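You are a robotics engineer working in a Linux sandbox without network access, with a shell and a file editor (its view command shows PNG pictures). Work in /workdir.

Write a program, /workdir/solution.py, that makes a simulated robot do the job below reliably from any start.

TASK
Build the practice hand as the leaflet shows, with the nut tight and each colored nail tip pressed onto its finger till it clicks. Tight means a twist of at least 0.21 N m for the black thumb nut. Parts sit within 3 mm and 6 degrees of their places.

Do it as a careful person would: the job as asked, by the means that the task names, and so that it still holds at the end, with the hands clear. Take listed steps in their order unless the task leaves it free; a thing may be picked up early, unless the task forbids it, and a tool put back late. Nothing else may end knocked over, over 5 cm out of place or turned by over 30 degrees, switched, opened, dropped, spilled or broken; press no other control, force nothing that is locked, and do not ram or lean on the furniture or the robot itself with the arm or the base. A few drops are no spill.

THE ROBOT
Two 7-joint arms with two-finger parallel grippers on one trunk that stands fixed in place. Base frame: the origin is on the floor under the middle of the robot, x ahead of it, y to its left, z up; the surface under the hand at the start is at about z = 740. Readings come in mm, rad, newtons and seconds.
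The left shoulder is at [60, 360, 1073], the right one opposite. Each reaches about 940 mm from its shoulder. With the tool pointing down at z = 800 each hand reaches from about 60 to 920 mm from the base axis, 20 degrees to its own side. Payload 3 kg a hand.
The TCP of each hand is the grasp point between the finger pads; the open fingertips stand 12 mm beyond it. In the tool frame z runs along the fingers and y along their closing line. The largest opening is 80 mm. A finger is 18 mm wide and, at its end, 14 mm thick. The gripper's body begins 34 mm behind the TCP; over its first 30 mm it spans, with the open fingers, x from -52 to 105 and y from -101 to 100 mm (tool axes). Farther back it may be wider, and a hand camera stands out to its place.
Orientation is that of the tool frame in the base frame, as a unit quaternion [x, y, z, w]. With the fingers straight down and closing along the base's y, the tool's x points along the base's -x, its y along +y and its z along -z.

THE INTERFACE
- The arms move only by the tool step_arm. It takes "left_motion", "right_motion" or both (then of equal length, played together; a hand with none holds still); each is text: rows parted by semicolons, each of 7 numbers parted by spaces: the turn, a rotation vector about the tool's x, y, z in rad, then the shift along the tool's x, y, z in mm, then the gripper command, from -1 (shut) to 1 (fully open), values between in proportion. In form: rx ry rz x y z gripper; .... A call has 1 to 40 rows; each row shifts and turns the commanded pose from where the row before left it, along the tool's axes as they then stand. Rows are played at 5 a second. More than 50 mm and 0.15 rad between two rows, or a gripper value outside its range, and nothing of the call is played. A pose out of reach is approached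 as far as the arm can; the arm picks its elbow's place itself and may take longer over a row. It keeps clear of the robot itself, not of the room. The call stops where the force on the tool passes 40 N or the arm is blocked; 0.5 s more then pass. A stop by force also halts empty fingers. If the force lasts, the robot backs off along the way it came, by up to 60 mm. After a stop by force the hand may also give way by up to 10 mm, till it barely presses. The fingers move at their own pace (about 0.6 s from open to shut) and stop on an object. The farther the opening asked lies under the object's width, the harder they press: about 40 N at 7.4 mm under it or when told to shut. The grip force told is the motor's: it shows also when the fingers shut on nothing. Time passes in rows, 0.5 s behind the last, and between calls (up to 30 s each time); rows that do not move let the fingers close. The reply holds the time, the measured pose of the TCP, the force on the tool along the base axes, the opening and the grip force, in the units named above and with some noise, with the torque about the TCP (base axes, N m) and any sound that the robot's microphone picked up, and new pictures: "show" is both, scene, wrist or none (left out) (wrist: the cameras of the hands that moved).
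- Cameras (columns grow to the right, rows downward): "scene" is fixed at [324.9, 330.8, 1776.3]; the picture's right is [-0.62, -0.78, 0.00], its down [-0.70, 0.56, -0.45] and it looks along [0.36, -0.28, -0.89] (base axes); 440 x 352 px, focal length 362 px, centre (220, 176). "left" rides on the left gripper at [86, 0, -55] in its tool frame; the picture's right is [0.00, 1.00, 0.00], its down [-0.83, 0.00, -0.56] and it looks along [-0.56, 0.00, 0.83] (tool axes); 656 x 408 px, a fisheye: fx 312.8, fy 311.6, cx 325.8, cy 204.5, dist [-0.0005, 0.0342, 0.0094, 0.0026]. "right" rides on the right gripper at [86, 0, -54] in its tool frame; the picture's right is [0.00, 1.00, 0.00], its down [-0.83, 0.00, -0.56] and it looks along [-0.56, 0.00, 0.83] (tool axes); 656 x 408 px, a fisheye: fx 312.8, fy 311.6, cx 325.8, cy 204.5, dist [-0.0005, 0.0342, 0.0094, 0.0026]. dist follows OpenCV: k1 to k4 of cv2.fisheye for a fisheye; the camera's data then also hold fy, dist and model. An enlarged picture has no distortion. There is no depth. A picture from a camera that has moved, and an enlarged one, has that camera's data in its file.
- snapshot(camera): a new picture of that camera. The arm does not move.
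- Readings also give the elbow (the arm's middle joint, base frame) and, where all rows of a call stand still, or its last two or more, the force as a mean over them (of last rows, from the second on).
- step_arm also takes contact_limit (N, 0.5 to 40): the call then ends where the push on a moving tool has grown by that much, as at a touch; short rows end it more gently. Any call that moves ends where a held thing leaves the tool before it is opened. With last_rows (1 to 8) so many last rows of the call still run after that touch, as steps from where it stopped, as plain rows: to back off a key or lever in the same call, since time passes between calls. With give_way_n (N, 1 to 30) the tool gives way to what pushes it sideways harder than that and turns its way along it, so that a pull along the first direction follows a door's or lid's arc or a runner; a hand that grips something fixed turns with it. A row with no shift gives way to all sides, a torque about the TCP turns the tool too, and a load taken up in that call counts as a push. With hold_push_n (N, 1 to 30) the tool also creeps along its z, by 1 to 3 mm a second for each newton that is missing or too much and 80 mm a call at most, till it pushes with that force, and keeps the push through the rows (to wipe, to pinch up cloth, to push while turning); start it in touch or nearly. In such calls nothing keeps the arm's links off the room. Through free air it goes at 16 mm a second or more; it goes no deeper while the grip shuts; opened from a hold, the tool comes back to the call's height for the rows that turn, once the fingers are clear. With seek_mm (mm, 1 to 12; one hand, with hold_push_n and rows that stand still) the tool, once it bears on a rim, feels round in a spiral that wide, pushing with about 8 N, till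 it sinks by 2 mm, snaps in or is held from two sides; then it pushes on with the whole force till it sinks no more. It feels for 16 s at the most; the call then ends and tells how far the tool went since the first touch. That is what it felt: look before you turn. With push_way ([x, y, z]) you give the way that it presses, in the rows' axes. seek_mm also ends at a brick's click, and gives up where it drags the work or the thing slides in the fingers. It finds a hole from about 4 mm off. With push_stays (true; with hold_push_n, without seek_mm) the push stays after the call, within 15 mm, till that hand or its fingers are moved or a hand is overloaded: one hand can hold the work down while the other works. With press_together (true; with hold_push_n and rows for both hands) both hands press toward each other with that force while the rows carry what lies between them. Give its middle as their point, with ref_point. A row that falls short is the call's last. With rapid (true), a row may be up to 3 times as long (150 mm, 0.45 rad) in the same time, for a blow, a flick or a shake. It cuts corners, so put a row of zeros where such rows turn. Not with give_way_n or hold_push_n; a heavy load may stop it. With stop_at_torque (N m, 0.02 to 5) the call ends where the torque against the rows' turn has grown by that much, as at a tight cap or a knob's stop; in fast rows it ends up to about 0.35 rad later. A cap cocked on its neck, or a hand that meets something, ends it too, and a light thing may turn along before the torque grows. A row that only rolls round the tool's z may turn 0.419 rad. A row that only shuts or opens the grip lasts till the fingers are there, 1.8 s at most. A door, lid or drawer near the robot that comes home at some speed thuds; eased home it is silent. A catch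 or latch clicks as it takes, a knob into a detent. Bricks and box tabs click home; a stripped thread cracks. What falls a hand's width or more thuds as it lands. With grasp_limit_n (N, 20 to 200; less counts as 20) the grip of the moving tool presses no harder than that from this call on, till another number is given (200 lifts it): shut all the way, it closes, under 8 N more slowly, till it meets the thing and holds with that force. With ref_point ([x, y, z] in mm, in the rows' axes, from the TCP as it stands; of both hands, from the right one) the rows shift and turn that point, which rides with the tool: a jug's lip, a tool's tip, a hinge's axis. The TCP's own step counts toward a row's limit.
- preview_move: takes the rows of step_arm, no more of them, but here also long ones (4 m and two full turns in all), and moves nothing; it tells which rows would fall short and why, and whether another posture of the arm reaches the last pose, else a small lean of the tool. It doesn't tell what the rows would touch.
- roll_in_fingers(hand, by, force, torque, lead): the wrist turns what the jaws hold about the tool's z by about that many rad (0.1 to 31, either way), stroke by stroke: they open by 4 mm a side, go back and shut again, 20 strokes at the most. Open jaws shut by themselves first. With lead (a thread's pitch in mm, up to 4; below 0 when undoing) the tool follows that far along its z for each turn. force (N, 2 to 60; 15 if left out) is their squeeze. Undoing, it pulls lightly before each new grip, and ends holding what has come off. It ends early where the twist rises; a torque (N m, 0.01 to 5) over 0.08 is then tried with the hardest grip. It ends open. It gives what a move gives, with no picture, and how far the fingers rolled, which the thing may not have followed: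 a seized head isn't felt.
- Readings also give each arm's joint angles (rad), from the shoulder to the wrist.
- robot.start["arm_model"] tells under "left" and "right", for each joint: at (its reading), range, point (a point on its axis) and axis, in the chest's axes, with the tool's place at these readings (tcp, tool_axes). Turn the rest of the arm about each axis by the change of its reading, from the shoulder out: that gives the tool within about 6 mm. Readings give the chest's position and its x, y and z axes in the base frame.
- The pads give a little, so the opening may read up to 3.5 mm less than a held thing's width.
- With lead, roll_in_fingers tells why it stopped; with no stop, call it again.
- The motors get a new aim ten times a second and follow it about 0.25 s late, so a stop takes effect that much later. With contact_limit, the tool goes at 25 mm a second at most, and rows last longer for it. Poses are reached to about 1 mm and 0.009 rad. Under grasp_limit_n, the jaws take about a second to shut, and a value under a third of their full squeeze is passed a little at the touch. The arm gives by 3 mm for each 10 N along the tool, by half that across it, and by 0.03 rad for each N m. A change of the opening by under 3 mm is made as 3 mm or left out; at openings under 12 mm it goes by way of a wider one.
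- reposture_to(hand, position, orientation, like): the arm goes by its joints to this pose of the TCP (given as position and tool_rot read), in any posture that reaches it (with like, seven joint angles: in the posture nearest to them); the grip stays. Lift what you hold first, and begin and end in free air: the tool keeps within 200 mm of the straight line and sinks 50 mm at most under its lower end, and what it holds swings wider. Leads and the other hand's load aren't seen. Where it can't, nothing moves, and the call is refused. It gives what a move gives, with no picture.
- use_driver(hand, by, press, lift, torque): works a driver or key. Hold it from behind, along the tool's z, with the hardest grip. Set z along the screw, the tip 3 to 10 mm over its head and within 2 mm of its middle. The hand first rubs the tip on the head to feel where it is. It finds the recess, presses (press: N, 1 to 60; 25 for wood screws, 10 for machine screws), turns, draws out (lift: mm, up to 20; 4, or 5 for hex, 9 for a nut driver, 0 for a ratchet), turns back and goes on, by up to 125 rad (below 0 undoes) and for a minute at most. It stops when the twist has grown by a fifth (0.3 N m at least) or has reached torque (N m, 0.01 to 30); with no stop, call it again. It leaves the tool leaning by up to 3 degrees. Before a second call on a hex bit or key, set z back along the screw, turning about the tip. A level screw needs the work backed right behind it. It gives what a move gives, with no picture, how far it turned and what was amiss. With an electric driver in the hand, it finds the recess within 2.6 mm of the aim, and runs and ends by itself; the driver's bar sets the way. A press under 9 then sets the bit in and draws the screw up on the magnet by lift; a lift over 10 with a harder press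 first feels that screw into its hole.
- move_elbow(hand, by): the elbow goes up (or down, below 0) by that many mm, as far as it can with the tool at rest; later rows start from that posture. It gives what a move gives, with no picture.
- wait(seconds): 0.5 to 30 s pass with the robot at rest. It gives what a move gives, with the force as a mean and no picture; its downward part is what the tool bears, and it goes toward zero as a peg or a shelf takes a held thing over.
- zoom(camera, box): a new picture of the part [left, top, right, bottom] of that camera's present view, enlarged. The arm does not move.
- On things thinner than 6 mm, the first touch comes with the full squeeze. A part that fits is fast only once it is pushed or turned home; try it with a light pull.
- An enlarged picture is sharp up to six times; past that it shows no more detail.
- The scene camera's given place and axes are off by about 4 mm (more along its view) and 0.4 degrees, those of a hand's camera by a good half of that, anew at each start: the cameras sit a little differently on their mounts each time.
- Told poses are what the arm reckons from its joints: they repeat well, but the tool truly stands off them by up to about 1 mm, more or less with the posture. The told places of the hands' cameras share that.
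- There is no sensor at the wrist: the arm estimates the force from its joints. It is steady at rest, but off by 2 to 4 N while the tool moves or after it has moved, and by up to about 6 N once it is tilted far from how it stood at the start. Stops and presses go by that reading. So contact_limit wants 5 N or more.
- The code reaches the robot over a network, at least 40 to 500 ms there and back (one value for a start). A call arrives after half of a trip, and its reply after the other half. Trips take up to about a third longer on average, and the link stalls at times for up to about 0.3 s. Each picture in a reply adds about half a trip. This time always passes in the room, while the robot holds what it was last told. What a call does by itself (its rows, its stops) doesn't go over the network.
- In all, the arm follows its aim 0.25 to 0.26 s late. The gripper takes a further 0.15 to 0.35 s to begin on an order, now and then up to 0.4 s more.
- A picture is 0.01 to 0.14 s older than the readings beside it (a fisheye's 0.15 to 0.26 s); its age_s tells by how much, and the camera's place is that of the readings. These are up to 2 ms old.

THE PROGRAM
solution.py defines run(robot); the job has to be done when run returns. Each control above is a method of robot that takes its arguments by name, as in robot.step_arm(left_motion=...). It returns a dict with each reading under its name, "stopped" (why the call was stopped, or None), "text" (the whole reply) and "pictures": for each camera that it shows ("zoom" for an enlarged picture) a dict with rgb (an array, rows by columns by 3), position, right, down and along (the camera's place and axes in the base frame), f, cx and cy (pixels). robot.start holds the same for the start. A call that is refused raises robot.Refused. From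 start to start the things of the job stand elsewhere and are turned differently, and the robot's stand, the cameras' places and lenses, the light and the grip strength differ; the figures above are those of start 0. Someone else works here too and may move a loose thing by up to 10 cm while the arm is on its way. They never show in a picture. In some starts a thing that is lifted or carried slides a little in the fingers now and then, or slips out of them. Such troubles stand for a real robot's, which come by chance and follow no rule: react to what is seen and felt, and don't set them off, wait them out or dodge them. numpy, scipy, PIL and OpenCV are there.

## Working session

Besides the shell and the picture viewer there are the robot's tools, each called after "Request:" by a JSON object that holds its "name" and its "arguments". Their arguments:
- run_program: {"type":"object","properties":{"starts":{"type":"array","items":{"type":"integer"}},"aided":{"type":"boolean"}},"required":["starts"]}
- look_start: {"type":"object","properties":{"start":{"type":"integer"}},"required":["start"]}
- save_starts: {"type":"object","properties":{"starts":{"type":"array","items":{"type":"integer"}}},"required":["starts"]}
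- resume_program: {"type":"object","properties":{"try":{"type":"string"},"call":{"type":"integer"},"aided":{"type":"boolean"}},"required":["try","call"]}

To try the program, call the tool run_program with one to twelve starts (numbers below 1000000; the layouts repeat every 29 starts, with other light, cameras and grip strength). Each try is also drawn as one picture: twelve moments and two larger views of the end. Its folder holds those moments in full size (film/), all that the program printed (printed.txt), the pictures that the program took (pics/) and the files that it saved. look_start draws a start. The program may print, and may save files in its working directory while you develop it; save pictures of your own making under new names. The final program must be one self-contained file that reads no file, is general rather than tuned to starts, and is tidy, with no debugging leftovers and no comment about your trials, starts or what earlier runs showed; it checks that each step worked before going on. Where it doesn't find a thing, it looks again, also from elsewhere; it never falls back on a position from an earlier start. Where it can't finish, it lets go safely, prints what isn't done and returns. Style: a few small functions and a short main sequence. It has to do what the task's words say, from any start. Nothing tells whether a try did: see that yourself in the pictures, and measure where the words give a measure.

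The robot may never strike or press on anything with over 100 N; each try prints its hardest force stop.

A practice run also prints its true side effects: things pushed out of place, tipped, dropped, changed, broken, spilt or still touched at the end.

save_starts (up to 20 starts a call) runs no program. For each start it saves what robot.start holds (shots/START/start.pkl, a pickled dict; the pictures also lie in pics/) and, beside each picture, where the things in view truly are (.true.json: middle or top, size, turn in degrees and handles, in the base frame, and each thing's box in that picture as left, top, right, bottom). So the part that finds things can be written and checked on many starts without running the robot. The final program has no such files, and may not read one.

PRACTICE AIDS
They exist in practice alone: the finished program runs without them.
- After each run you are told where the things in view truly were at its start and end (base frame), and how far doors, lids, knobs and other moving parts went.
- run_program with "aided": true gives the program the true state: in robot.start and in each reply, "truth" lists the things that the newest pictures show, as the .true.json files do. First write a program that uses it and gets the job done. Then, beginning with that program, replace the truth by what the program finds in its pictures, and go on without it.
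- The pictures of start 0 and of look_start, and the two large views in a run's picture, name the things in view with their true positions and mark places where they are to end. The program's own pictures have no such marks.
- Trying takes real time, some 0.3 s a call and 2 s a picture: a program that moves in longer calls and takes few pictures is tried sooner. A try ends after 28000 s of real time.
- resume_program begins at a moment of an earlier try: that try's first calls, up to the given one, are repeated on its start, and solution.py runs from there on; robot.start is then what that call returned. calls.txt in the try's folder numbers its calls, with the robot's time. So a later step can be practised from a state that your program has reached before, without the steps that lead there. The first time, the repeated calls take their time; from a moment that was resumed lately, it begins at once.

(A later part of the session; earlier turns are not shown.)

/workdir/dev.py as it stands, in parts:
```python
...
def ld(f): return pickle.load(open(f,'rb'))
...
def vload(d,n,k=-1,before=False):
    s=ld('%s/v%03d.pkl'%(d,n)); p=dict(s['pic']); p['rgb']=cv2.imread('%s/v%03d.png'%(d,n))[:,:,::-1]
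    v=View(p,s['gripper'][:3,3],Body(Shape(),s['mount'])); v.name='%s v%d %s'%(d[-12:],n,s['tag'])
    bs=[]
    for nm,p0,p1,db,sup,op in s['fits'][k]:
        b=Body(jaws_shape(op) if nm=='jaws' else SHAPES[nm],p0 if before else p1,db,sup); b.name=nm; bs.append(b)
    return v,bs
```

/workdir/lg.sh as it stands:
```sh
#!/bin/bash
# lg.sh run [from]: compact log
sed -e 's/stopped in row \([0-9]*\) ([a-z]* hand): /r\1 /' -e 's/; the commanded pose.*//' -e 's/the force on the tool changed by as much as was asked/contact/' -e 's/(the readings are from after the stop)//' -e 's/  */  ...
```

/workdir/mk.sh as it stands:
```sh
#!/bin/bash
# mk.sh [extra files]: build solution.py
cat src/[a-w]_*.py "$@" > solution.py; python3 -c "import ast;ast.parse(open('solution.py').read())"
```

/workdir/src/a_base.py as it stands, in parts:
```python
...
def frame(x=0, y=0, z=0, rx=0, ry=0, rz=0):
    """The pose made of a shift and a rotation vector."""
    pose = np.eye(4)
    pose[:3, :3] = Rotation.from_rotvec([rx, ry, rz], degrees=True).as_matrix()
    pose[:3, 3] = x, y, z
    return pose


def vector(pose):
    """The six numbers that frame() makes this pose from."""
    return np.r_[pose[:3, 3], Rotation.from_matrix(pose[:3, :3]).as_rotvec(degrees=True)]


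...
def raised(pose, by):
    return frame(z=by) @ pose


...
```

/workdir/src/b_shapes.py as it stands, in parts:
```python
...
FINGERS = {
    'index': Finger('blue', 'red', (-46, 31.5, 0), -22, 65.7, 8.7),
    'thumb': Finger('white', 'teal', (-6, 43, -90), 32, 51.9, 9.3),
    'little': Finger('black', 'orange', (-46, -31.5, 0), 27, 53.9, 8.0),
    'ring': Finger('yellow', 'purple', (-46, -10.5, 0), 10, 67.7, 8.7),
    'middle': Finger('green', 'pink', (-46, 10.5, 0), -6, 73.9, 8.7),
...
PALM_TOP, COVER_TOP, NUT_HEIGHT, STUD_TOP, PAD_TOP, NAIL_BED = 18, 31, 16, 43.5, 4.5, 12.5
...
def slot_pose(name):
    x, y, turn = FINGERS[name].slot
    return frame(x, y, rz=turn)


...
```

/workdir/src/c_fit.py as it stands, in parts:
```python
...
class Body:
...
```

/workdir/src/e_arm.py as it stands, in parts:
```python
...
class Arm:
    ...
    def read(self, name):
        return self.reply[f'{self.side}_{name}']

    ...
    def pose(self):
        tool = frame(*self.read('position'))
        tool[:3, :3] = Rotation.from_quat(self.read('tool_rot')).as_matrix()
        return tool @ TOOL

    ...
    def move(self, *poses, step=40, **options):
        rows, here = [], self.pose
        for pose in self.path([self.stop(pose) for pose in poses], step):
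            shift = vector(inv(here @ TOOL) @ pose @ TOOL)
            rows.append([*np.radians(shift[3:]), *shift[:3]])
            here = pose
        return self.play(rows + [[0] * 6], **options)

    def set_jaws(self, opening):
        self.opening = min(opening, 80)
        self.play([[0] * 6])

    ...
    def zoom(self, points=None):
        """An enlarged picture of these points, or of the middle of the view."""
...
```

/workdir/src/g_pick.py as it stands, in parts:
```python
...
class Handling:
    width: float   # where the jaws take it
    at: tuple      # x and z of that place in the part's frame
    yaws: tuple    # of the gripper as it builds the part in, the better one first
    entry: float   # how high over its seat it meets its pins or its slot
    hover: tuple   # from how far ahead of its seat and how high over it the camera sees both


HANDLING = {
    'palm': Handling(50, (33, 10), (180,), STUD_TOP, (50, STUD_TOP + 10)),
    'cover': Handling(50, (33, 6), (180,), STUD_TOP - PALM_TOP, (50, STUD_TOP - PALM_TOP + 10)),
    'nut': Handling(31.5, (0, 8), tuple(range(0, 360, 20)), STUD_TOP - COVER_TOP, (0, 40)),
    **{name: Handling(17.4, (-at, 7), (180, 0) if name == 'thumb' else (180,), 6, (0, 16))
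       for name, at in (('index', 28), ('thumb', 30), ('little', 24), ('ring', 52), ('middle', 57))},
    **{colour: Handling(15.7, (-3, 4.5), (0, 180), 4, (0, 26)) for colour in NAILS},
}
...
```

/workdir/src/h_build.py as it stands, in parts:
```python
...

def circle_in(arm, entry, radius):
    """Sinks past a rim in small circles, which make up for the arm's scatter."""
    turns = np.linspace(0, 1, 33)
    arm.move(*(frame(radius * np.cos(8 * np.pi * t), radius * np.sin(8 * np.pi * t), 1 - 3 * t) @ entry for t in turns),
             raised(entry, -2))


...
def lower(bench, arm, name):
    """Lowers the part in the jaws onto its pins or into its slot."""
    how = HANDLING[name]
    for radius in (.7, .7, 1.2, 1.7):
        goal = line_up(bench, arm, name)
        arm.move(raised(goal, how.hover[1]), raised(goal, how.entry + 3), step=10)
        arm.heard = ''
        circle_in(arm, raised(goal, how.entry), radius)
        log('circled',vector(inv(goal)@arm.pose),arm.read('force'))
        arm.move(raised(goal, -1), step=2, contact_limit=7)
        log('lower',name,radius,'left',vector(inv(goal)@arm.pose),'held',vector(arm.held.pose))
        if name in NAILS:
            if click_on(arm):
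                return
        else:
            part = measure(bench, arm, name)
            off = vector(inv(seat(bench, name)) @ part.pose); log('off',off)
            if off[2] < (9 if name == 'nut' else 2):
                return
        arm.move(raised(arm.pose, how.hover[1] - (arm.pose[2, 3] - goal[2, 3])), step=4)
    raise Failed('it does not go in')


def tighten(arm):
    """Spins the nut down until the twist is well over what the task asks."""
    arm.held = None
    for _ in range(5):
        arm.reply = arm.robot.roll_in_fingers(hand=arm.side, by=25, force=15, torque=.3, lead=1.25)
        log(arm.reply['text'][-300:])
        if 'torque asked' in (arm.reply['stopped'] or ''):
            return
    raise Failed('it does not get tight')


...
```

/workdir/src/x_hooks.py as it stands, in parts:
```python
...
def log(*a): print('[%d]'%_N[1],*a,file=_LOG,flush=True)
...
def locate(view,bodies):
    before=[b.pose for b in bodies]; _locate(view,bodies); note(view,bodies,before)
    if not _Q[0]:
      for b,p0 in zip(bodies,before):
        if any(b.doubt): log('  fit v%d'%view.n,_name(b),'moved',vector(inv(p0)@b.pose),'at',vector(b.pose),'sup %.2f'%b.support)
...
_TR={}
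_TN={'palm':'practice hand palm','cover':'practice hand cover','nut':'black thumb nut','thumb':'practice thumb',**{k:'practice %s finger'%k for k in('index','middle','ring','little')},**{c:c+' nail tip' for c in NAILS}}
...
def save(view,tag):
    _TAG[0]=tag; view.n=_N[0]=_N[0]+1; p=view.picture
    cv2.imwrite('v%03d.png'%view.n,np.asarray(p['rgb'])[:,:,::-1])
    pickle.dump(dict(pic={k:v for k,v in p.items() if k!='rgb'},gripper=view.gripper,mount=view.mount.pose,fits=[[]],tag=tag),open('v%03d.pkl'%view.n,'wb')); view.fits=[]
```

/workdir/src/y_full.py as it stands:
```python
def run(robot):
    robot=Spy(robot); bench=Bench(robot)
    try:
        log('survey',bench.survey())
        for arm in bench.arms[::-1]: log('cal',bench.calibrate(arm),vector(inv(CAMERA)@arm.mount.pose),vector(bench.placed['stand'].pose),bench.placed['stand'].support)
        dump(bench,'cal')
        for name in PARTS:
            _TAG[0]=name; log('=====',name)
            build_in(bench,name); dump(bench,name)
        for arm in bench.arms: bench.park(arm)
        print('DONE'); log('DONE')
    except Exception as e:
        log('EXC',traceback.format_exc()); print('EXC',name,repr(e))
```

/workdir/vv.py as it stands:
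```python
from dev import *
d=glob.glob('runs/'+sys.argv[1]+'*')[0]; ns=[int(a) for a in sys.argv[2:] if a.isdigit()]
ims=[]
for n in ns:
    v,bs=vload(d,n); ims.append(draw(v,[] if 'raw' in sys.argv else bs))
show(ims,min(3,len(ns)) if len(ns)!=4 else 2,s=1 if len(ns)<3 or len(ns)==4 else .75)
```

View /workdir/v/m.png

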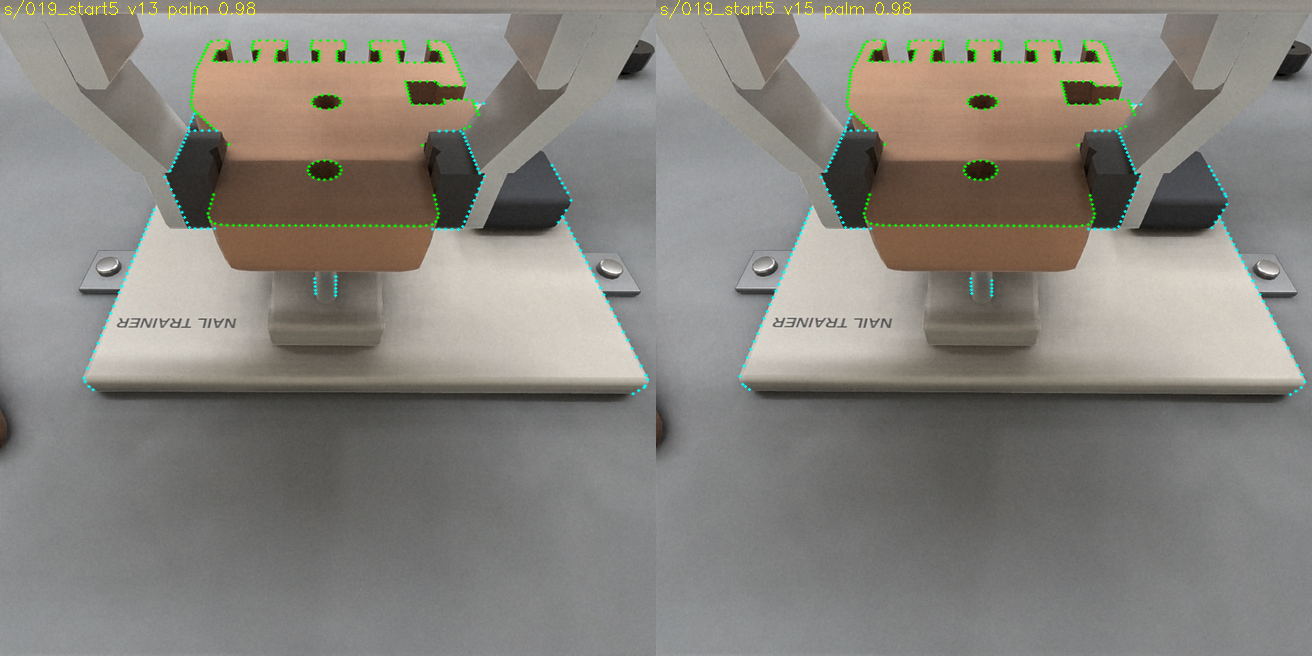

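```bash
cd /workdir; ./lg.sh 019_start5 | grep -v -e 'best v' -e 'stand moved' -e STATE -e circled| cut -c1-200 | sed -n '/===== middle/,$p' | head -120
```

```text
[137] ===== middle
[142] fit v44 middle moved [ 0.13 -0.59 -0.6 -0. -0. 0.14] at [ 623.28 -261.99 739.56 0. -0. 84.9 ] sup 0.97
[144] right cl9 t 360.4 [618.6, -318.6, 753.7] F [1.1, -0.5, 1.5] w 31.4 STOP None {}
[145] joint [ 0.01 0.02 0.02 -0. -0. -0.06] sup 0.55
[145] TRUTH middle mine-true [ 0.48 -0.49 -0.57] yaw -0.2 tilt 0 true [620.0, -292.0, 749.0] -5.0 [740.0, 758.0]
[150] fit v46 palm moved [ 0.26 -0.33 0.1 0.01 0. -0.08] at [690.85 -39.5 761.61 0.09 0.02 0.14] sup 0.97
[150] measure middle slid [ 0.45 -0. -0.07 0.07 0.18 0.12] sup 0.97
[150] TRUTH middle mine-true [-0.72 -0.18 0.08] yaw -0.0 tilt 1 true [615.0, -25.0, 790.0] -96.0 [781.0, 799.0]
[153] right cl7 t 388.3 [588.5, -23.6, 780.1] F [1.6, 0.4, 2.9] w 15.5 STOP None {}
[153] lower middle 0.7 left [ 0.25 0.23 -0.25 0.04 0.09 -0.2 ] held [ -56.39 -0.12 -14.01 -0.29 0.11 -179.88]
[154] fit v47 palm moved [-0.31 -0.3 -0.4 -0.01 -0.01 0.1 ] at [690.57 -39.29 761.1 0.09 0. 0.48] sup 0.94
[154] measure middle slid [-0.2 0.06 0.1 -0.01 0.65 0.16] sup 0.91
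[154] TRUTH middle mine-true [-0.73 -0.24 0.21] yaw 0.2 tilt 0 true [615.0, -26.0, 775.0] -96.0 [766.0, 784.0]
[154] off [ 0.39 -0.15 1.15 -0.03 -0.78 -0.29]
[158] fit v48 middle moved [ 0.67 0.4 1.29 -0.2 -0.43 -0.04] at [645.39 -29.14 767.23 -0.13 -0.41 -5.9 ] sup 0.76
[158] middle OFF [ 0.67 0.4 1.29 -0.2 -0.43 -0.04] sup 0.76
[158] TRUTH middle mine-true [-0.13 1.06 0.86] yaw 0.1 tilt 0 true [615.0, -27.0, 775.0] -96.0 [766.0, 784.0]
[158] ===== cover
[164] fit v50 cover moved [-0.27 0.11 0.07 0. -0. 0.15] at [554.32 301.14 739.87 0. -0. 37.47] sup 0.75
[166] left cl9 t 416.9 [580.5, 320.6, 754.1] F [2.1, -0.5, 0.9] w 63.6 STOP None {}
[167] joint [-0.05 -0.02 0.1 0. -0. 0.06] sup 0.73
[167] TRUTH cover mine-true [ 0.46 -0.47 0.47] yaw 0.5 tilt 0 true [557.0, 304.0, 746.0] -53.0 [740.0, 753.0]
[171] measure cover slid [-0.57 0.19 0.88 0.09 1.34 -0.61] sup 0.85
[171] TRUTH cover mine-true [ 1.49 -0.46 0.21] yaw 0.5 tilt 0 true [644.0, -39.0, 822.0] -91.0 [815.0, 828.0]
[174] left cl7 t 442.4 [724.3, -40.8, 794.1] F [-1.1, 0.1, 1.0] w 50.0 STOP r14 contact
[174] lower cover 0.7 left [-0.46 0.25 0.25 0.35 0.14 0.11] held [ 31.9 -0.14 -14.01 2.1 -0.15 179.38]
[175] measure cover slid [-0.03 -0.05 0.03 0.1 0.14 0.04] sup 0.85
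[175] TRUTH cover mine-true [ 1.14 -0.18 0.16] yaw 0.5 tilt 1 true [695.0, -41.0, 787.0] -90.0 [780.0, 794.0]
[175] off [ 1.44 -0.22 0.89 -0.36 -0.37 0.33]
[179] fit v54 cover moved [ 1.14 -0.23 0.49 -0.21 -0.92 0.13] at [691.85 -41.36 780.23 -0.19 -0.98 0.32] sup 0.85
[179] cover OFF [ 1.14 -0.23 0.49 -0.21 -0.92 0.13] sup 0.85
[179] TRUTH cover mine-true [ 0.74 -0.32 0.79] yaw 0.3 tilt 0 true [695.0, -41.0, 786.0] -90.0 [780.0, 793.0]
[179] ===== nut
[184] fit v56 nut moved [ 0.2 -0.09 0.08 0. 0. -0. ] at [ 483.55 181.31 740.1 0. -0. -175.68] sup 0.88
[186] left cl9 t 463.8 [483.7, 181.6, 756.1] F [0.2, 0.8, 0.4] w 45.9 STOP None {}
[187] joint [ 0.21 -0.08 0.31 -0. -0. 0.31] sup 0.90
[187] TRUTH nut mine-true [ 0.33 -0.63 0.41] yaw 79.6 tilt 0 true [483.0, 182.0, 748.0] 15.0 [740.0, 756.0]
[191] measure nut slid [ 0.43 0. -0.22 0.1 -0.07 -0. ] sup 0.79
[191] TRUTH nut mine-true [-0.16 -1.41 0.69] yaw 73.6 tilt 0 true [691.0, -41.0, 840.0] -16.0 [832.0, 848.0]
[194] left cl7 t 488.4 [690.9, -40.8, 816.3] F [0.3, 0.0, 0.8] w 30.3 STOP r4 contact
[194] lower nut 0.7 left [-0.22 0.29 7.19 0.1 -0.07 0.42] held [ 0.04 0.02 -15.91 -0.1 -0.15 180. ]
[195] measure nut slid [-0.48 0. 0.18 -0.16 0.48 -0.02] sup 0.84
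[195] TRUTH nut mine-true [-0.48 -0.55 0.57] yaw 74.1 tilt 0 true [691.0, -40.0, 808.0] -16.0 [800.0, 816.0]
[195] off [ -0.6 0.39 7.6 0.59 -0.18 147.66]
[196] roll_in_fingers left {'hand': 'left', 'by': 25, 'force': 15, 'torque': 0.3, 'lead': 1.25} t 557.6 [690.8, -40.7, 812.3] F [0.3, 1.3, -0.2] w 47.7 STOP None {'fingers rolled': 19.373, 'strokes': 
[196] .07, 0.27, -0.04]
right_width: 59.9
right_finger_force: 0.0
right_joint angles: [-2.403, 0.648, 2.365, 2.457, -0.466, 1.216, 0.244]
right_elbow: [-6.9, -499.1, 1361.1]
chest position: [0.1, 0.2, 1073.0]
chest axes: [[1.0, 0.0, 0.0], [0.0, 1.0, 0.0], [0.0, 0.0, 1.0]]
fingers rolled: 19.373
strokes: 7
[197] roll_in_fingers left {'hand': 'left', 'by': 25, 'force': 15, 'torque': 0.3, 'lead': 1.25} t 623.3 [690.6, -40.3, 808.8] F [1.9, -0.4, 0.9] w 47.7 STOP None {'fingers rolled': 15.708, 'strokes': 
[197] [-0.1, 0.18, 0.01]
right_width: 59.9
right_finger_force: 0.0
right_joint angles: [-2.4, 0.649, 2.361, 2.457, -0.469, 1.218, 0.246]
right_elbow: [-7.0, -500.1, 1360.1]
chest position: [0.1, 0.2, 1073.0]
chest axes: [[1.0, 0.0, 0.0], [0.0, 1.0, 0.0], [0.0, 0.0, 1.0]]
fingers rolled: 15.708
strokes: 6
[198] roll_in_fingers left {'hand': 'left', 'by': 25, 'force': 15, 'torque': 0.3, 'lead': 1.25} t 649.4 [691.1, -40.8, 808.0] F [0.4, 0.4, -1.2] w 47.7 STOP the twist at the wrist rose to the torque a
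[198] 0
right_joint angles: [-2.4, 0.649, 2.361, 2.457, -0.469, 1.218, 0.248]
right_elbow: [-7.0, -500.1, 1360.1]
chest position: [0.1, 0.2, 1073.0]
chest axes: [[1.0, 0.0, 0.0], [0.0, 1.0, 0.0], [0.0, 0.0, 1.0]]
fingers rolled: 2.374
strokes: 3
stopped: the twist at the wrist rose to the torque asked for
[202] fit v60 nut moved [-0.32 0.23 -0.23 -0.13 0.32 -0.14] at [690.57 -40.89 792.68 -0.12 0.26 0.05] sup 0.89
[202] nut OFF [-0.32 0.23 -0.23 -0.13 0.32 -0.14] sup 0.89
[202] TRUTH nut mine-true [-0.39 -0.87 -0.32] yaw -49.9 tilt 0 true [691.0, -40.0, 801.0] -40.0 [793.0, 809.0]
[202] ===== red
[207] fit v62 red moved [-0.15 -0.23 -0.33 0. -0. 0.22] at [794.85 301.46 757.68 -0. -0. 1.17] sup 0.99
[209] left cl9 t 670.9 [791.6, 302.0, 769.7] F [1.8, -0.6, 0.9] w 30.0 STOP None {}
[210] joint [-0.25 0.03 0.4 0. 0. -0.27] sup 0.96
[210] TRUTH red mine-true [ 0.13 -0.61 -0.09] yaw -0.1 tilt 0 true [788.0, 302.0, 762.0] -89.0 [758.0, 765.0]
[214] fit v64 index moved [-2.8 0.82 -0.19 0. -0.01 -2.38] at [643.76 -8.41 767.36 0.05 -0.59 -24.03] sup 1.00
[215] fit v65 index moved [-0.18 -0.03 -0.04 0. -0.01 -0.01] at [643.58 -8.37 767.32 0.05 -0.6 -24.04] sup 0.94
[215] measure red slid [-0.3 0.02 0.37 0.16 0.65 0.04] sup 1.00
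[215] TRUTH red mine-true [-1.24 0.17 0.67] yaw 0.4 tilt 1 true [583.0, 14.0, 809.0] -112.0 [806.0, 813.0]
[218] left cl7 t 694.6 [583.9, 17.9, 791.3] F [0.6, -1.9, 1.4] w 13.7 STOP r3 contact
[218] lower red 0.7 left [ 0.2 -0.26 0.88 0.05 -0.18 0.07] held [ 2.62 0.03 -11.28 0.16 0.65 0.04]
[219] left {'hold_push_n': 18} t 697.9 [584.6, 17.4, 789.3] F [-4.8, 5.4, 18.1] w 13.7 STOP None {'heard': 'snap'}
[223] fit v66 red moved [ 0.63 -0.56 -0.11 0.05 0.95 -0.18] at [587.21 16.31 779.27 0.3 0.32 -24.21] sup 1.00
[223] red OFF [ 0.63 -0.56 -0.11 0.05 0.95 -0.18] sup 1.00
[223] TRUTH red mine-true [-0.68 -0.05 1.13] yaw -0.2 tilt 0 true [582.0, 19.0, 782.0] -114.0 [779.0, 786.0]
[223] ===== teal
[228] fit v68 teal moved [ 0.19 -0.27 -0.18 0. -0. 0.42] at [795.82 166.32 757.72 0. -0. 1.16] sup 1.00
[230] left cl9 t 717.1 [793.1, 166.0, 769.5] F [1.1, -0.1, 0.9] w 30.0 STOP None {}
[231] joint [-0.27 0.15 0.44 0. 0. -0.28] sup 0.92
[231] TRUTH teal mine-true [-0.92 -0.64 -0.01] yaw -0.1 tilt 0 true [790.0, 167.0, 762.0] -89.0 [758.0, 765.0]
[235] fit v70 thumb moved [-1.67 0.32 -0.11 -0. -0.01 -0.04] at [684.14 2.9 766.35 0.23 0.19 -57.81] sup 0.94
[236] fit v71 thumb moved [ 0.29 -0.11 -0. -0. -0. 0.01] at [684.21 2.59 766.35 0.23 0.19 -57.8 ] sup 0.97
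[236] measure teal slid [-0.14 0.16 0.24 -0.33 0.37 -0.63] sup 1.00
[236] TRUTH teal mine-true [-0.58 -0.74 0.79] yaw -0.2 tilt 3 true [656.0, 49.0, 808.0] -148.0 [804.0, 812.0]
[239] left cl7 t 737.9 [656.5, 45.7, 791.2] F [1.0, 0.1, 4.5] w 13.7 STOP None {}
[239] lower teal 0.7 left [-0.39 -0.22 1.02 0.29 -0.28 0.04] held [ 2.29 0.11 -11.11 -0.33 0.37 -0.63]
[240] left {'hold_push_n': 18} t 741.2 [657.5, 45.1, 789.1] F [-3.7, 4.1, 17.9] w 13.7 STOP None {'heard': 'snap'}
[244] fit v72 teal moved [-0.35 -0.42 0.58 -0.39 0.97 -0.28] at [658.05 43.82 779.75 0.37 1.28 -58.09] sup 0.95
[244] teal OFF [-0.35 -0.42 0.58 -0.39 0.97 -0.28] sup 0.95
[244] TRUTH teal mine-true [-0.31 0.25 1.72] yaw -0.1 tilt 0 true [655.0, 49.0, 782.0] -148.0 [779.0, 786.0]
[244] ===== orange
[249] fit v74 orange moved [-0.31 -0.45 0.42 -0. 0. -0.19] at [794.73 256.4 758.45 -0. 0. 0.56] sup 1.00
[251] left cl9 t 760.7 [792.2, 256.9, 770.1] F [0.7, -0.6, -0.4] w 30.0 STOP None {}
[252] joint [ 0.21 0.11 -0.39 -0. 0. 0.34] sup 0.94
[252] TRUTH orange mine-true [-0.53 -0.59 -0.12] yaw -0.1 tilt 0 true [789.0, 257.0, 762.0] -89.0 [758.0, 765.0]
[256] fit v76 little moved [-1.96 0.77 -0.06 0. -0. 0.04] at [644.92 -73.06 767.23 -0.16 -0.98 28.75] sup 1.00
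[257] fit v77 little moved [-0.19 -0.05 -0.01 0. -0. 0.03] at [644.77 -73.2 767.21 -0.16 -0.98 28.78] sup 0.97
[257] measure orange slid [-0.43 -0.08 0.3 0.18 0.21 0.21] sup 1.00
[257] TRUTH orange mine-true [-0.44 -1.58 -0.08] yaw 0.1 tilt 1 true [598.0, -100.0, 808.0] -61.0 [804.0, 812.0]
[260] left cl7 t 785.2 [597.6, -98.5, 791.6] F [-0.1, -1.2, 4.3] w 13.7 STOP None {}
[260] lower orange 0.7 left [-0.19 0.26 0.98 -0.04 0.08 0.14] held [ 2.31 -0.05 -11.76 0.18 0.21 0.21]
[261] left {'hold_push_n': 18} t 788.4 [598.7, -100.1, 790.5] F [-1.9, 0.6, 15.5] w 13.7 STOP None {'heard': 'snap'}
[265] fit v78 orange moved [ 0.47 -0.86 -0.2 0.12 0.98 0.47] at [600.52 -98.19 779.23 -0.29 0.02 29.13] sup 1.00
[265] orange OFF [ 0.47 -0.86 -0.2 0.12 0.98 0.47] sup 1.00
```

```bash
cd /workdir; cat > track.py <<'EOF'
from dev import *
d=glob.glob('runs/'+sys.argv[1]+'*')[0]; names=sys.argv[2].split(',')
for n in range(10,100):
    try: s=ld('%s/v%03d.pkl'%(d,n))
    except Exception: break
    v,bs=vload(d,n)
    st=[b for b in bs if b.name=='stand']
    if not st or norm(v.gripper[:2,3]-st[0].pose[:2,3])>150 or v.gripper[2,3]>880 or v.picture['f']>1000 or v.picture.get('model'): continue
    out=[]
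    for nm in names:
        bb=[b for b in bs if b.name==nm]
        if not bb: continue
        b=bb[0]; others=[Body(o.shape,o.pose) for o in bs if o is not b]
        nominal=st[0].pose@(slot_pose(nm)@frame(z=PAD_TOP,rz=FINGERS[nm].splay) if nm in FINGERS else frame(z={'palm':0,'cover':18}[nm]))
        f=Body(b.shape,b.pose,(1,1,.1,.05,.05,2)); locate(v,[f,*others]); o=vector(inv(nominal)@f.pose)
        out.append('%s %5.1f %5.1f yaw %5.1f (%.2f)'%(nm,o[0],o[1],o[5],f.support))
    if out: print(n,'%-7s'%s['tag'],' | '.join(out))
EOF
python3 track.py 019_start5 index,little,ring,palm;  python3 track.py 019_start3 index,little,ring,palm
```

```text
12 palm    palm -48.4  -1.0 yaw   0.3 (0.97)
13 palm    palm   0.5   0.6 yaw  -0.2 (0.98)
14 palm    palm -49.8  -0.4 yaw   0.4 (0.96)
15 palm    palm   0.6   0.4 yaw   0.0 (0.98)
16 palm    palm -50.6  -0.4 yaw   0.0 (0.96)
17 palm    palm  -0.1  -0.1 yaw   0.1 (0.98)
18 palm    palm   0.2  -0.1 yaw   0.1 (1.00)
22 index   index  -0.9  -1.6 yaw   0.7 (0.95) | palm   0.2  -0.4 yaw   0.1 (1.00)
23 index   index   2.2  -0.5 yaw   0.3 (0.88) | palm   0.3  -0.6 yaw   0.2 (1.00)
24 index   index   1.2  -0.8 yaw   0.2 (0.98) | palm   0.3  -0.7 yaw   0.2 (0.98)
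28 thumb   index   2.0  -0.6 yaw   0.2 (0.94) | palm   0.5  -0.4 yaw   0.2 (0.99)
29 thumb   index   2.0  -0.8 yaw   0.1 (0.92) | palm  -0.2   0.1 yaw   0.4 (0.98)
30 thumb   index   0.9  -1.4 yaw  -0.2 (0.95) | palm  -0.1  -0.2 yaw   1.2 (1.00)
34 little  index   0.9  -1.4 yaw  -0.4 (0.98) | little  -0.3   0.0 yaw   0.3 (0.91) | palm   0.0  -0.0 yaw   1.3 (0.98)
35 little  index   1.5  -0.9 yaw  -0.1 (1.00) | little   3.5  -1.5 yaw   0.8 (0.75) | palm   0.3  -0.1 yaw   0.8 (0.98)
36 little  index   1.0  -1.0 yaw   0.1 (0.91) | little   1.2  -1.4 yaw   1.4 (0.93) | palm   0.3  -0.1 yaw   0.9 (0.99)
38 ring    index   1.2  -0.8 yaw   0.2 (0.00) | little   1.2  -1.4 yaw   1.4 (0.00) | ring  48.9 -160.7 yaw -144.9 (0.97) | palm   0.3  -0.0 yaw   0.9 (0.00)
39 ring    index   1.2  -0.8 yaw   0.2 (0.00) | little   1.2  -1.4 yaw   1.4 (0.00) | ring  48.8 -160.9 yaw -144.9 (0.98) | palm   0.3  -0.0 yaw   0.9 (0.00)
40 ring    index   1.2  -1.4 yaw  -0.0 (0.93) | little   1.2  -1.3 yaw   1.3 (0.78) | ring   1.5  -1.3 yaw  -0.3 (0.91) | palm   0.2  -0.2 yaw   1.0 (0.98)
41 ring    index   0.9  -0.9 yaw   0.4 (0.82) | little   0.9   0.2 yaw   0.9 (0.62) | ring  -0.4  -0.1 yaw   1.6 (0.92) | palm  -0.5   0.1 yaw   0.1 (0.97)
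42 ring    index   0.7  -0.5 yaw   0.5 (0.87) | little   0.4  -0.5 yaw   3.4 (0.79) | ring  -0.2  -0.2 yaw   1.5 (0.94) | palm  -0.1   0.1 yaw   0.3 (0.98)
46 middle  index   0.9  -0.7 yaw   0.3 (0.88) | little   0.6  -0.2 yaw   3.5 (0.62) | ring  -0.3  -0.4 yaw   1.3 (0.96) | palm  -0.3  -0.3 yaw   0.0 (0.97)
47 middle  index   1.2  -1.6 yaw  -0.4 (0.94) | little   0.8  -0.4 yaw   1.7 (0.76) | ring  -0.3  -1.0 yaw   0.8 (0.94) | palm  -0.6  -0.5 yaw   0.2 (0.94)
48 middle  index  -0.1  -0.3 yaw  -2.3 (0.87) | little   0.4  -0.3 yaw   1.7 (0.75) | ring  -0.1  -0.4 yaw   1.2 (0.94) | palm  -0.5   0.0 yaw   0.5 (0.96)
52 cover   index   1.2  -0.8 yaw   0.2 (0.00) | little   1.2  -1.4 yaw   1.4 (0.00) | ring  -0.2  -0.2 yaw   1.5 (0.00) | palm  -0.0   0.5 yaw   0.6 (0.85)
53 cover   index   2.8   0.6 yaw  -2.2 (0.86) | little   2.4  -0.5 yaw   2.0 (0.00) | ring   0.3  -0.2 yaw   1.3 (0.86) | palm  -0.6  -0.5 yaw   0.1 (0.00)
54 cover   index   0.8   0.9 yaw  -1.8 (0.86) | little   1.2  -1.0 yaw   1.1 (0.88) | ring  -0.1  -0.1 yaw   1.3 (0.83) | palm  -0.6  -0.5 yaw   0.1 (0.00)
58 nut     index  -0.7   0.2 yaw  -2.4 (1.00) | little   0.5   0.6 yaw   2.1 (0.94) | ring  -0.1   0.0 yaw   1.1 (0.99) | palm  -0.2   0.6 yaw   0.5 (0.80)
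59 nut     index  -0.9   0.2 yaw  -2.7 (1.00) | little   0.4   1.3 yaw   2.6 (0.91) | ring  -0.1   0.0 yaw   1.0 (0.99) | palm  -0.3  -0.5 yaw   0.2 (0.86)
60 nut     index  -0.1   0.6 yaw  -2.0 (0.93) | little   1.1  -0.7 yaw   1.3 (0.97) | ring  -0.2  -0.0 yaw   1.4 (0.98) | palm  -0.6  -0.5 yaw   0.1 (0.00)
64 red     index  -1.7  -0.1 yaw  -2.3 (1.00) | little  -0.2   2.5 yaw   3.7 (0.93) | ring  -0.5  -0.5 yaw   0.9 (0.98) | palm  -0.6  -0.5 yaw   0.1 (0.00)
66 red     index  -1.9  -0.0 yaw  -1.7 (1.00) | little  -0.2  -0.6 yaw   0.1 (0.00) | ring  -0.6  -0.2 yaw   1.1 (1.00) | palm  -0.2  -0.5 yaw   0.3 (0.00)
70 teal    index  -0.9   1.0 yaw  -1.3 (0.93) | little   1.0   2.6 yaw   3.1 (1.00) | ring  -0.2   0.1 yaw   1.4 (0.92) | palm  -0.6  -0.5 yaw   0.1 (0.00)
72 teal    index  -1.0   0.8 yaw  -1.5 (0.98) | little   0.8  -0.9 yaw  -0.2 (0.00) | ring  -0.3  -0.1 yaw   1.3 (0.93) | palm  -0.6  -0.5 yaw   0.1 (0.00)
76 orange  index  -1.1  -2.2 yaw  -3.1 (0.97) | little  -0.8  -0.6 yaw   1.5 (1.00) | ring  -1.0  -0.4 yaw   1.0 (0.89) | palm  -0.6  -0.5 yaw   0.1 (0.00)
78 orange  index  -1.1  -2.6 yaw  -3.5 (0.90) | little  -1.6  -0.7 yaw   2.5 (1.00) | ring  -0.7  -0.3 yaw   1.2 (0.92) | palm  -0.3   1.3 yaw   9.6 (0.00)
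82 purple  index  -1.2  -1.8 yaw  -2.9 (1.00) | little  -1.5   0.8 yaw   3.8 (0.00) | ring  -0.6  -0.1 yaw   1.3 (0.72) | palm  -0.6  -0.5 yaw   0.1 (0.00)
84 purple  index  -1.3  -1.4 yaw  -2.6 (0.94) | little  -1.4   0.2 yaw   3.2 (1.00) | ring  -0.2  -0.5 yaw   1.3 (1.00) | palm  -0.0  -0.2 yaw   0.8 (0.00)
88 pink    index  -1.9  -1.2 yaw  -2.2 (1.00) | little  -1.0   1.5 yaw   4.3 (0.96) | ring  -1.5   0.1 yaw   1.8 (1.00) | palm  -0.6  -0.5 yaw   0.1 (0.00)
90 pink    index  -1.8  -0.9 yaw  -2.3 (1.00) | little  -1.1   1.0 yaw   3.7 (1.00) | ring  -0.2  -0.5 yaw   1.1 (0.98) | palm  -0.1  -0.2 yaw   0.1 (0.00)
10 palm    palm -49.6   0.9 yaw   0.1 (0.97)
11 palm    palm   0.2   0.3 yaw   0.2 (0.98)
12 palm    palm   0.3   0.2 yaw   0.1 (0.97)
16 index   index   0.2  -1.0 yaw   0.3 (0.95) | palm   0.5   0.0 yaw   0.1 (0.98)
17 index   index   0.1  -0.1 yaw  -0.3 (0.91) | palm   0.3  -0.1 yaw   0.0 (0.95)
18 index   index   0.9   0.0 yaw  -0.3 (0.96) | palm   0.3  -0.0 yaw   0.0 (0.99)
22 thumb   index   1.5  -0.1 yaw  -0.3 (0.77) | palm   0.3  -0.1 yaw  -0.0 (0.99)
23 thumb   index   1.8   0.0 yaw  -0.3 (0.89) | palm   0.1   0.1 yaw  -0.1 (0.98)
24 thumb   index   1.1   0.0 yaw  -0.3 (0.88) | palm   0.3   0.1 yaw   0.0 (0.97)
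28 little  index   1.1  -0.2 yaw  -0.4 (0.89) | little  -0.4   1.0 yaw  -0.0 (0.90) | palm  -0.0   0.3 yaw   0.0 (0.99)
29 little  index   1.6   0.4 yaw  -0.6 (0.98) | little  -0.1   1.0 yaw   0.1 (0.89) | palm   0.0   0.2 yaw  -0.7 (0.99)
30 little  index   1.1   0.3 yaw  -0.1 (0.94) | little   0.8   0.7 yaw   0.1 (0.88) | palm   0.1   0.3 yaw  -0.4 (0.99)
37 ring    index   1.0   0.2 yaw  -0.1 (0.94) | little   0.8   1.1 yaw   0.4 (0.72) | ring   0.1   0.5 yaw  -0.7 (0.93) | palm   0.1   0.5 yaw  -0.2 (0.99)
38 ring    index   0.9  -0.4 yaw  -0.4 (0.88) | little   1.2   0.6 yaw   0.0 (0.63) | ring  -0.1   0.3 yaw  -0.3 (0.93) | palm  -0.2   0.1 yaw  -0.1 (0.99)
39 ring    index   1.0  -0.4 yaw  -0.5 (0.96) | little   0.3  -0.4 yaw   2.3 (0.84) | ring  -0.8   0.2 yaw  -0.5 (0.93) | palm  -0.0  -0.2 yaw  -0.2 (0.99)
43 middle  index   1.1  -0.5 yaw  -0.7 (0.94) | little   0.5  -0.1 yaw   2.4 (0.62) | ring  -0.4   0.1 yaw  -0.6 (0.94) | palm  -0.1  -0.4 yaw  -0.3 (0.98)
44 middle  index   1.3  -0.2 yaw  -0.4 (0.96) | little   1.0   0.3 yaw   2.9 (0.80) | ring  -0.1   0.2 yaw  -0.5 (0.94) | palm   0.4   0.0 yaw  -0.2 (0.98)
45 middle  index   0.4   1.0 yaw  -2.9 (0.86) | little   0.7   0.1 yaw   2.7 (0.77) | ring   0.2   0.4 yaw  -0.4 (0.94) | palm   0.4   0.4 yaw  -0.0 (0.96)
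50 cover   index   1.4   1.4 yaw  -1.9 (0.90) | little   2.0  -0.9 yaw   1.5 (0.00) | ring  -0.8   0.2 yaw  -0.5 (0.00) | palm   0.3   0.4 yaw  -0.0 (0.94)
51 cover   index   0.8   0.0 yaw  -0.3 (0.00) | little   0.8   0.7 yaw   0.1 (0.00) | ring  -0.8   0.2 yaw  -0.5 (0.00) | palm   0.4   0.3 yaw   0.0 (1.00)
52 cover   index   1.3   1.5 yaw  -2.0 (0.91) | little   2.0  -0.8 yaw   1.4 (0.00) | ring  -0.8   0.2 yaw  -0.5 (0.00) | palm   0.2   0.4 yaw  -0.0 (0.94)
53 cover   index   2.1   1.8 yaw  -2.4 (0.80) | little   3.2   0.2 yaw   3.5 (0.00) | ring  -1.5  -0.1 yaw  -1.0 (0.00) | palm   0.4   0.0 yaw  -0.2 (0.00)
54 cover   index   1.3   1.4 yaw  -2.7 (0.86) | little   1.8  -0.8 yaw   2.1 (0.88) | ring  -0.6   0.3 yaw  -0.6 (0.89) | palm   0.4   0.0 yaw  -0.2 (0.00)
58 nut     index  -0.3   1.0 yaw  -3.0 (1.00) | little   0.4   0.5 yaw   2.8 (0.92) | ring  -0.2   0.3 yaw  -0.5 (0.97) | palm   0.4   0.0 yaw  -0.2 (0.00)
59 nut     index  -0.1   0.9 yaw  -3.0 (1.00) | little   0.3   0.9 yaw   3.1 (0.84) | ring   0.1   0.1 yaw  -0.6 (0.93) | palm   0.4   0.0 yaw  -0.2 (0.00)
60 nut     index   0.1   0.6 yaw  -3.0 (0.98) | little   0.3   0.1 yaw   2.7 (0.95) | ring  -0.1   0.1 yaw  -0.5 (0.95) | palm   0.4   0.0 yaw  -0.2 (0.00)
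64 red     index  -0.9   0.8 yaw  -2.9 (0.92) | little  -0.1   2.3 yaw   4.0 (0.94) | ring  -0.3   0.2 yaw  -0.4 (0.94) | palm   0.4   0.0 yaw  -0.2 (0.00)
66 red     index  -0.9   1.0 yaw  -2.6 (1.00) | little  -0.0  -0.1 yaw   1.2 (0.00) | ring  -0.1   0.3 yaw  -0.3 (0.89) | palm   0.4   0.0 yaw  -0.2 (0.00)
70 teal    index  -0.5   1.9 yaw  -2.1 (0.98) | little   1.2   2.8 yaw   3.5 (0.90) | ring  -0.0   0.7 yaw  -0.4 (0.80) | palm   0.4   0.0 yaw  -0.2 (0.00)
72 teal    index  -0.3   1.9 yaw  -2.1 (0.96) | little   0.9  -0.2 yaw   1.7 (0.00) | ring  -0.3   0.4 yaw  -0.1 (0.85) | palm   0.4   0.0 yaw  -0.2 (0.00)
76 orange  index  -0.5  -1.2 yaw  -4.2 (0.90) | little  -0.9  -0.3 yaw   2.6 (0.97) | ring  -0.7   0.2 yaw  -0.4 (0.94) | palm   0.4   0.0 yaw  -0.2 (0.00)
78 orange  index  -0.4  -0.8 yaw  -3.7 (0.90) | little  -1.0  -0.3 yaw   2.2 (1.00) | ring  -0.3   0.1 yaw  -0.5 (0.91) | palm   0.4   0.0 yaw  -0.2 (0.00)
82 purple  index  -0.7  -0.6 yaw  -3.7 (0.97) | little  -1.1   1.5 yaw   3.4 (0.00) | ring  -0.8  -0.1 yaw  -0.7 (0.86) | palm   0.4   0.0 yaw  -0.2 (0.00)
84 purple  index  -0.7   0.0 yaw  -3.1 (0.97) | little  -1.0   0.5 yaw   2.4 (1.00) | ring  -0.2   0.1 yaw  -0.8 (1.00) | palm   0.4   0.0 yaw  -0.2 (0.00)
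88 pink    index  -1.3  -0.2 yaw  -3.3 (0.95) | little  -0.7   1.7 yaw   3.3 (0.83) | ring  -1.2   0.8 yaw  -0.2 (0.00) | palm   0.4   0.0 yaw  -0.2 (0.00)
90 pink    index  -0.9   0.3 yaw  -2.9 (1.00) | little  -0.6   1.1 yaw   2.9 (1.00) | ring  -0.1   0.2 yaw  -0.8 (1.00) | palm   0.4   0.0 yaw  -0.2 (0.00)
```

```bash
cd /workdir; awk '/^\[153\]/,/^\[159\]/' runs/019_start5/texts.txt | grep -e '^\[' -e right_position -e right_width -e right_force -e right_finger -e right_tool; python3 vv.py 019_start5 47 48 41 42
```

```text
[153] step_arm {'right_motion': '-0.00170 0.00026 0.00083 -0.26923 0.00807 1.75287 -1.00000;-', 'contact_limit': '7'} 
right_position: [588.5, -23.6, 780.1]
right_tool_rot: [0.999, -0.054, -0.001, -0.001]
right_force: [1.6, 0.4, 2.9]
right_width: 15.5
right_finger_force: 39.3
[154] zoom {'camera': 'right', 'box': '[124.0, 0.0, 532.0, 408.0]'} 
[155] step_arm {'right_motion': '0.00000 0.00000 0.00000 0.00000 0.00000 0.00000 -0.52500'} 
right_position: [588.5, -23.7, 779.0]
right_tool_rot: [0.999, -0.054, -0.002, -0.001]
right_force: [1.1, 0.0, 1.0]
right_width: 18.5
right_finger_force: 0.1
[156] step_arm {'right_motion': '0.00000 -0.00000 0.00000 -0.02460 -0.01068 -5.99994 -0.52500'} 
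right_position: [588.2, -23.9, 819.2]
right_tool_rot: [0.999, -0.054, -0.002, -0.001]
right_force: [0.2, 0.3, 0.7]
right_width: 18.5
right_finger_force: 0.0
[157] step_arm {'right_motion': '0.00000 -0.00000 0.00000 -0.04100 -0.01780 -9.99990 0.50000;'} 
right_position: [588.3, -23.5, 829.4]
right_tool_rot: [0.999, -0.054, -0.002, -0.001]
right_force: [0.3, -0.5, 0.2]
right_width: 59.9
right_finger_force: 0.2
[158] zoom {'camera': 'right', 'box': '[124.0, 0.0, 532.0, 408.0]'} 
[159] step_arm {'right_motion': '-0.00000 -0.00000 -0.00000 -0.12480 -0.05419 -30.43632 0.500'} 
```

View /workdir/v/m.png

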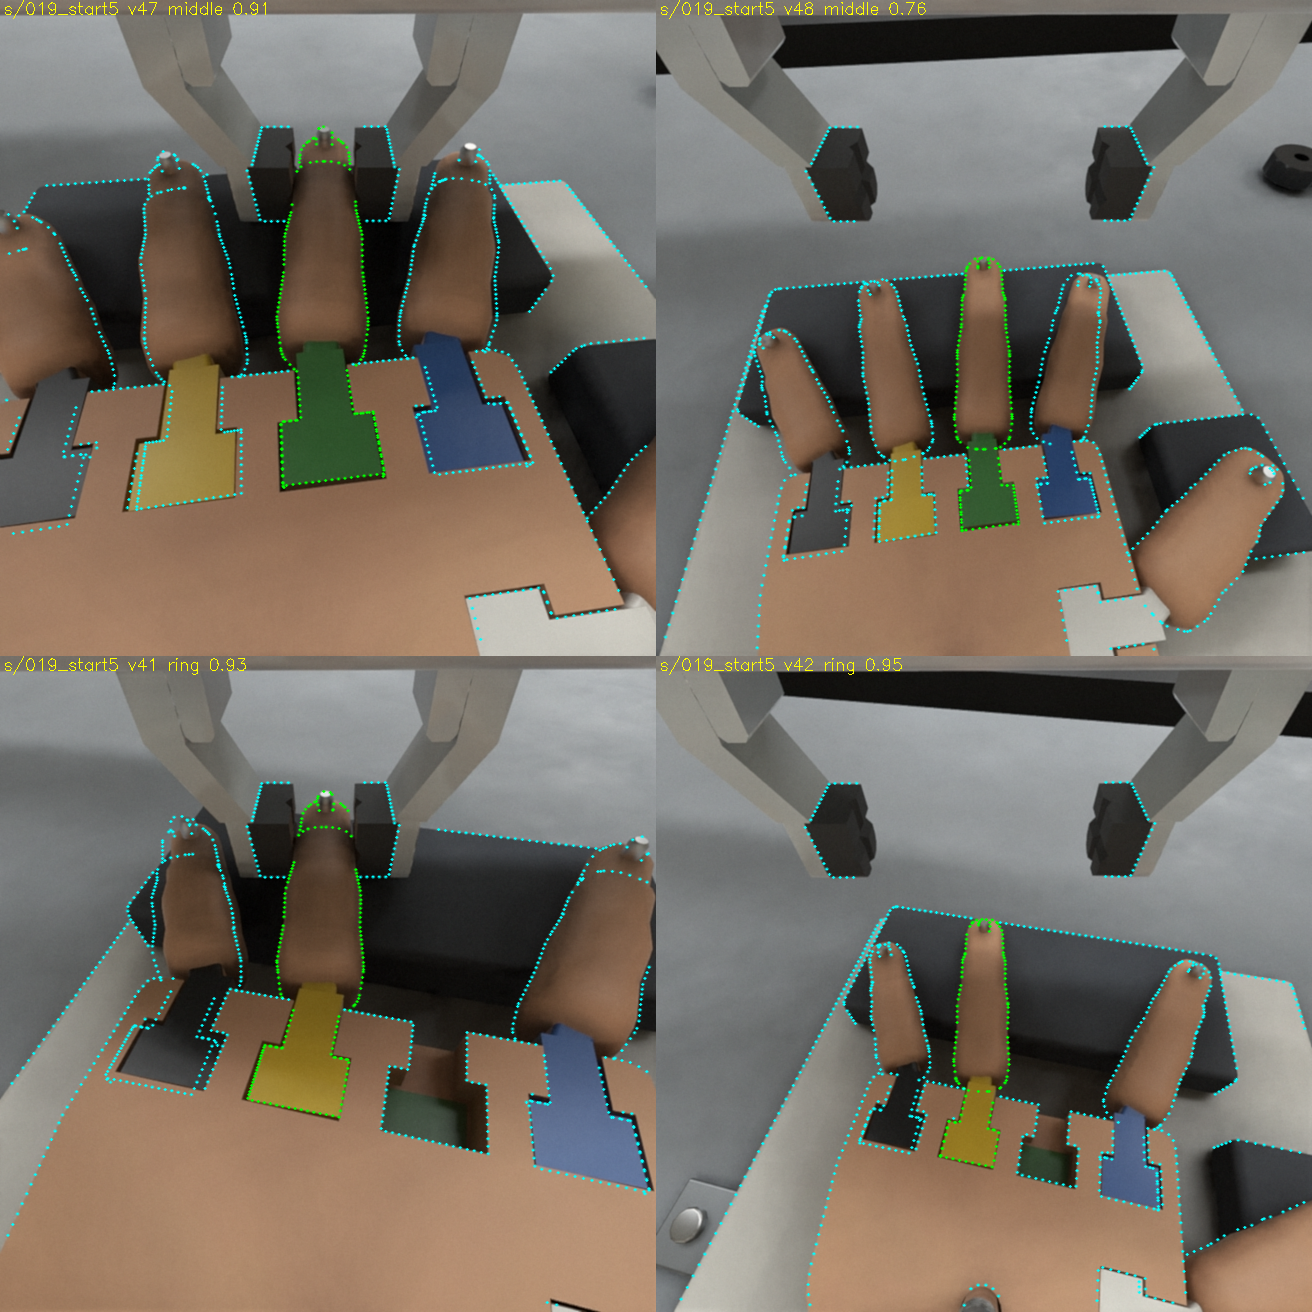

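```bash
cd /workdir; python3 - <<'EOF'
s=open('src/g_pick.py').read()
s=s.replace("    entry: float   # how high over its seat it meets its pins or its slot","    rims: tuple    # how high over its seat it meets the edges of its pins or its slot")
s=s.replace("(180,), STUD_TOP, (50","(180,), (STUD_TOP, COVER_TOP), (50")
s=s.replace("(180,), STUD_TOP - PALM_TOP, (50","(180,), (STUD_TOP - PALM_TOP, COVER_TOP - PALM_TOP), (50")
s=s.replace("STUD_TOP - COVER_TOP, (0, 40)","(STUD_TOP - COVER_TOP,), (0, 40)")
s=s.replace("else (180,), 6, (0, 16)","else (180,), (6,), (0, 16)")
s=s.replace("(0, 180), 4, (0, 26)","(0, 180), (4,), (0, 26)")
open('src/g_pick.py','w').write(s)
s=open('src/h_build.py').read()
s=s.replace('''def circle_in(arm, entry, radius):
    """Sinks past a rim in small circles, which make up for the arm's scatter."""
    turns = np.linspace(0, 1, 33)
    arm.move(*(frame(radius * np.cos(8 * np.pi * t), radius * np.sin(8 * np.pi * t), 1 - 3 * t) @ entry for t in turns),
             raised(entry, -2))
''','''def circle_in(arm, rim, radius):
    """Sinks past a rim in small circles, which make up for the arm's scatter."""
    turns = np.linspace(0, 1, 33)
    arm.move(raised(rim, 3), step=5, contact_limit=9)
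    if arm.pose[2, 3] < rim[2, 3] + 5:
        arm.move(*(frame(radius * np.cos(8 * np.pi * t), radius * np.sin(8 * np.pi * t), 1 - 3 * t) @ rim for t in turns),
                 raised(rim, -2))
''')
s=s.replace('''        arm.move(raised(goal, how.hover[1]), raised(goal, how.entry + 3), step=10)
        arm.heard = ''
        circle_in(arm, raised(goal, how.entry), radius)
        log('circled',vector(inv(goal)@arm.pose),arm.read('force'))
''','''        arm.move(raised(goal, how.hover[1]), step=10)
        arm.heard = ''
        for rim in how.rims:
            circle_in(arm, raised(goal, rim), radius)
            log('circled',vector(inv(goal)@arm.pose),arm.read('force'))
''')
s=s.replace("log(arm.reply['text'][-300:])","log('rolled',arm.reply.get('fingers rolled'),arm.reply['stopped'],arm.read('moment'))")
open('src/h_build.py','w').write(s)
s=open('src/x_hooks.py').read()
s+='''_let_go=Arm.let_go
def _tr(tag): log('   FING',tag,[(k,_TR[_TN[k]]['centre'][:2],_TR[_TN[k]]['yaw']) for k in FINGERS if _TN[k] in _TR and k!='thumb'])
def _lg(self):
    if _TAG[0] not in('ring','middle') or not _TR: return _let_go(self)
    _tr('before'); self.held=None; self.set_jaws(self.read('width')+3.5); save(self.zoom(),_TAG[0]); _tr('open')
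    self.move(raised(self.pose,12),step=6); save(self.zoom(),_TAG[0]); _tr('up12'); self.move(raised(self.pose,28),step=6)
Arm.let_go=_lg
'''
open('src/x_hooks.py','w').write(s)
EOF
./mk.sh src/x_hooks.py src/y_full.py
```

```text
(no output)
```

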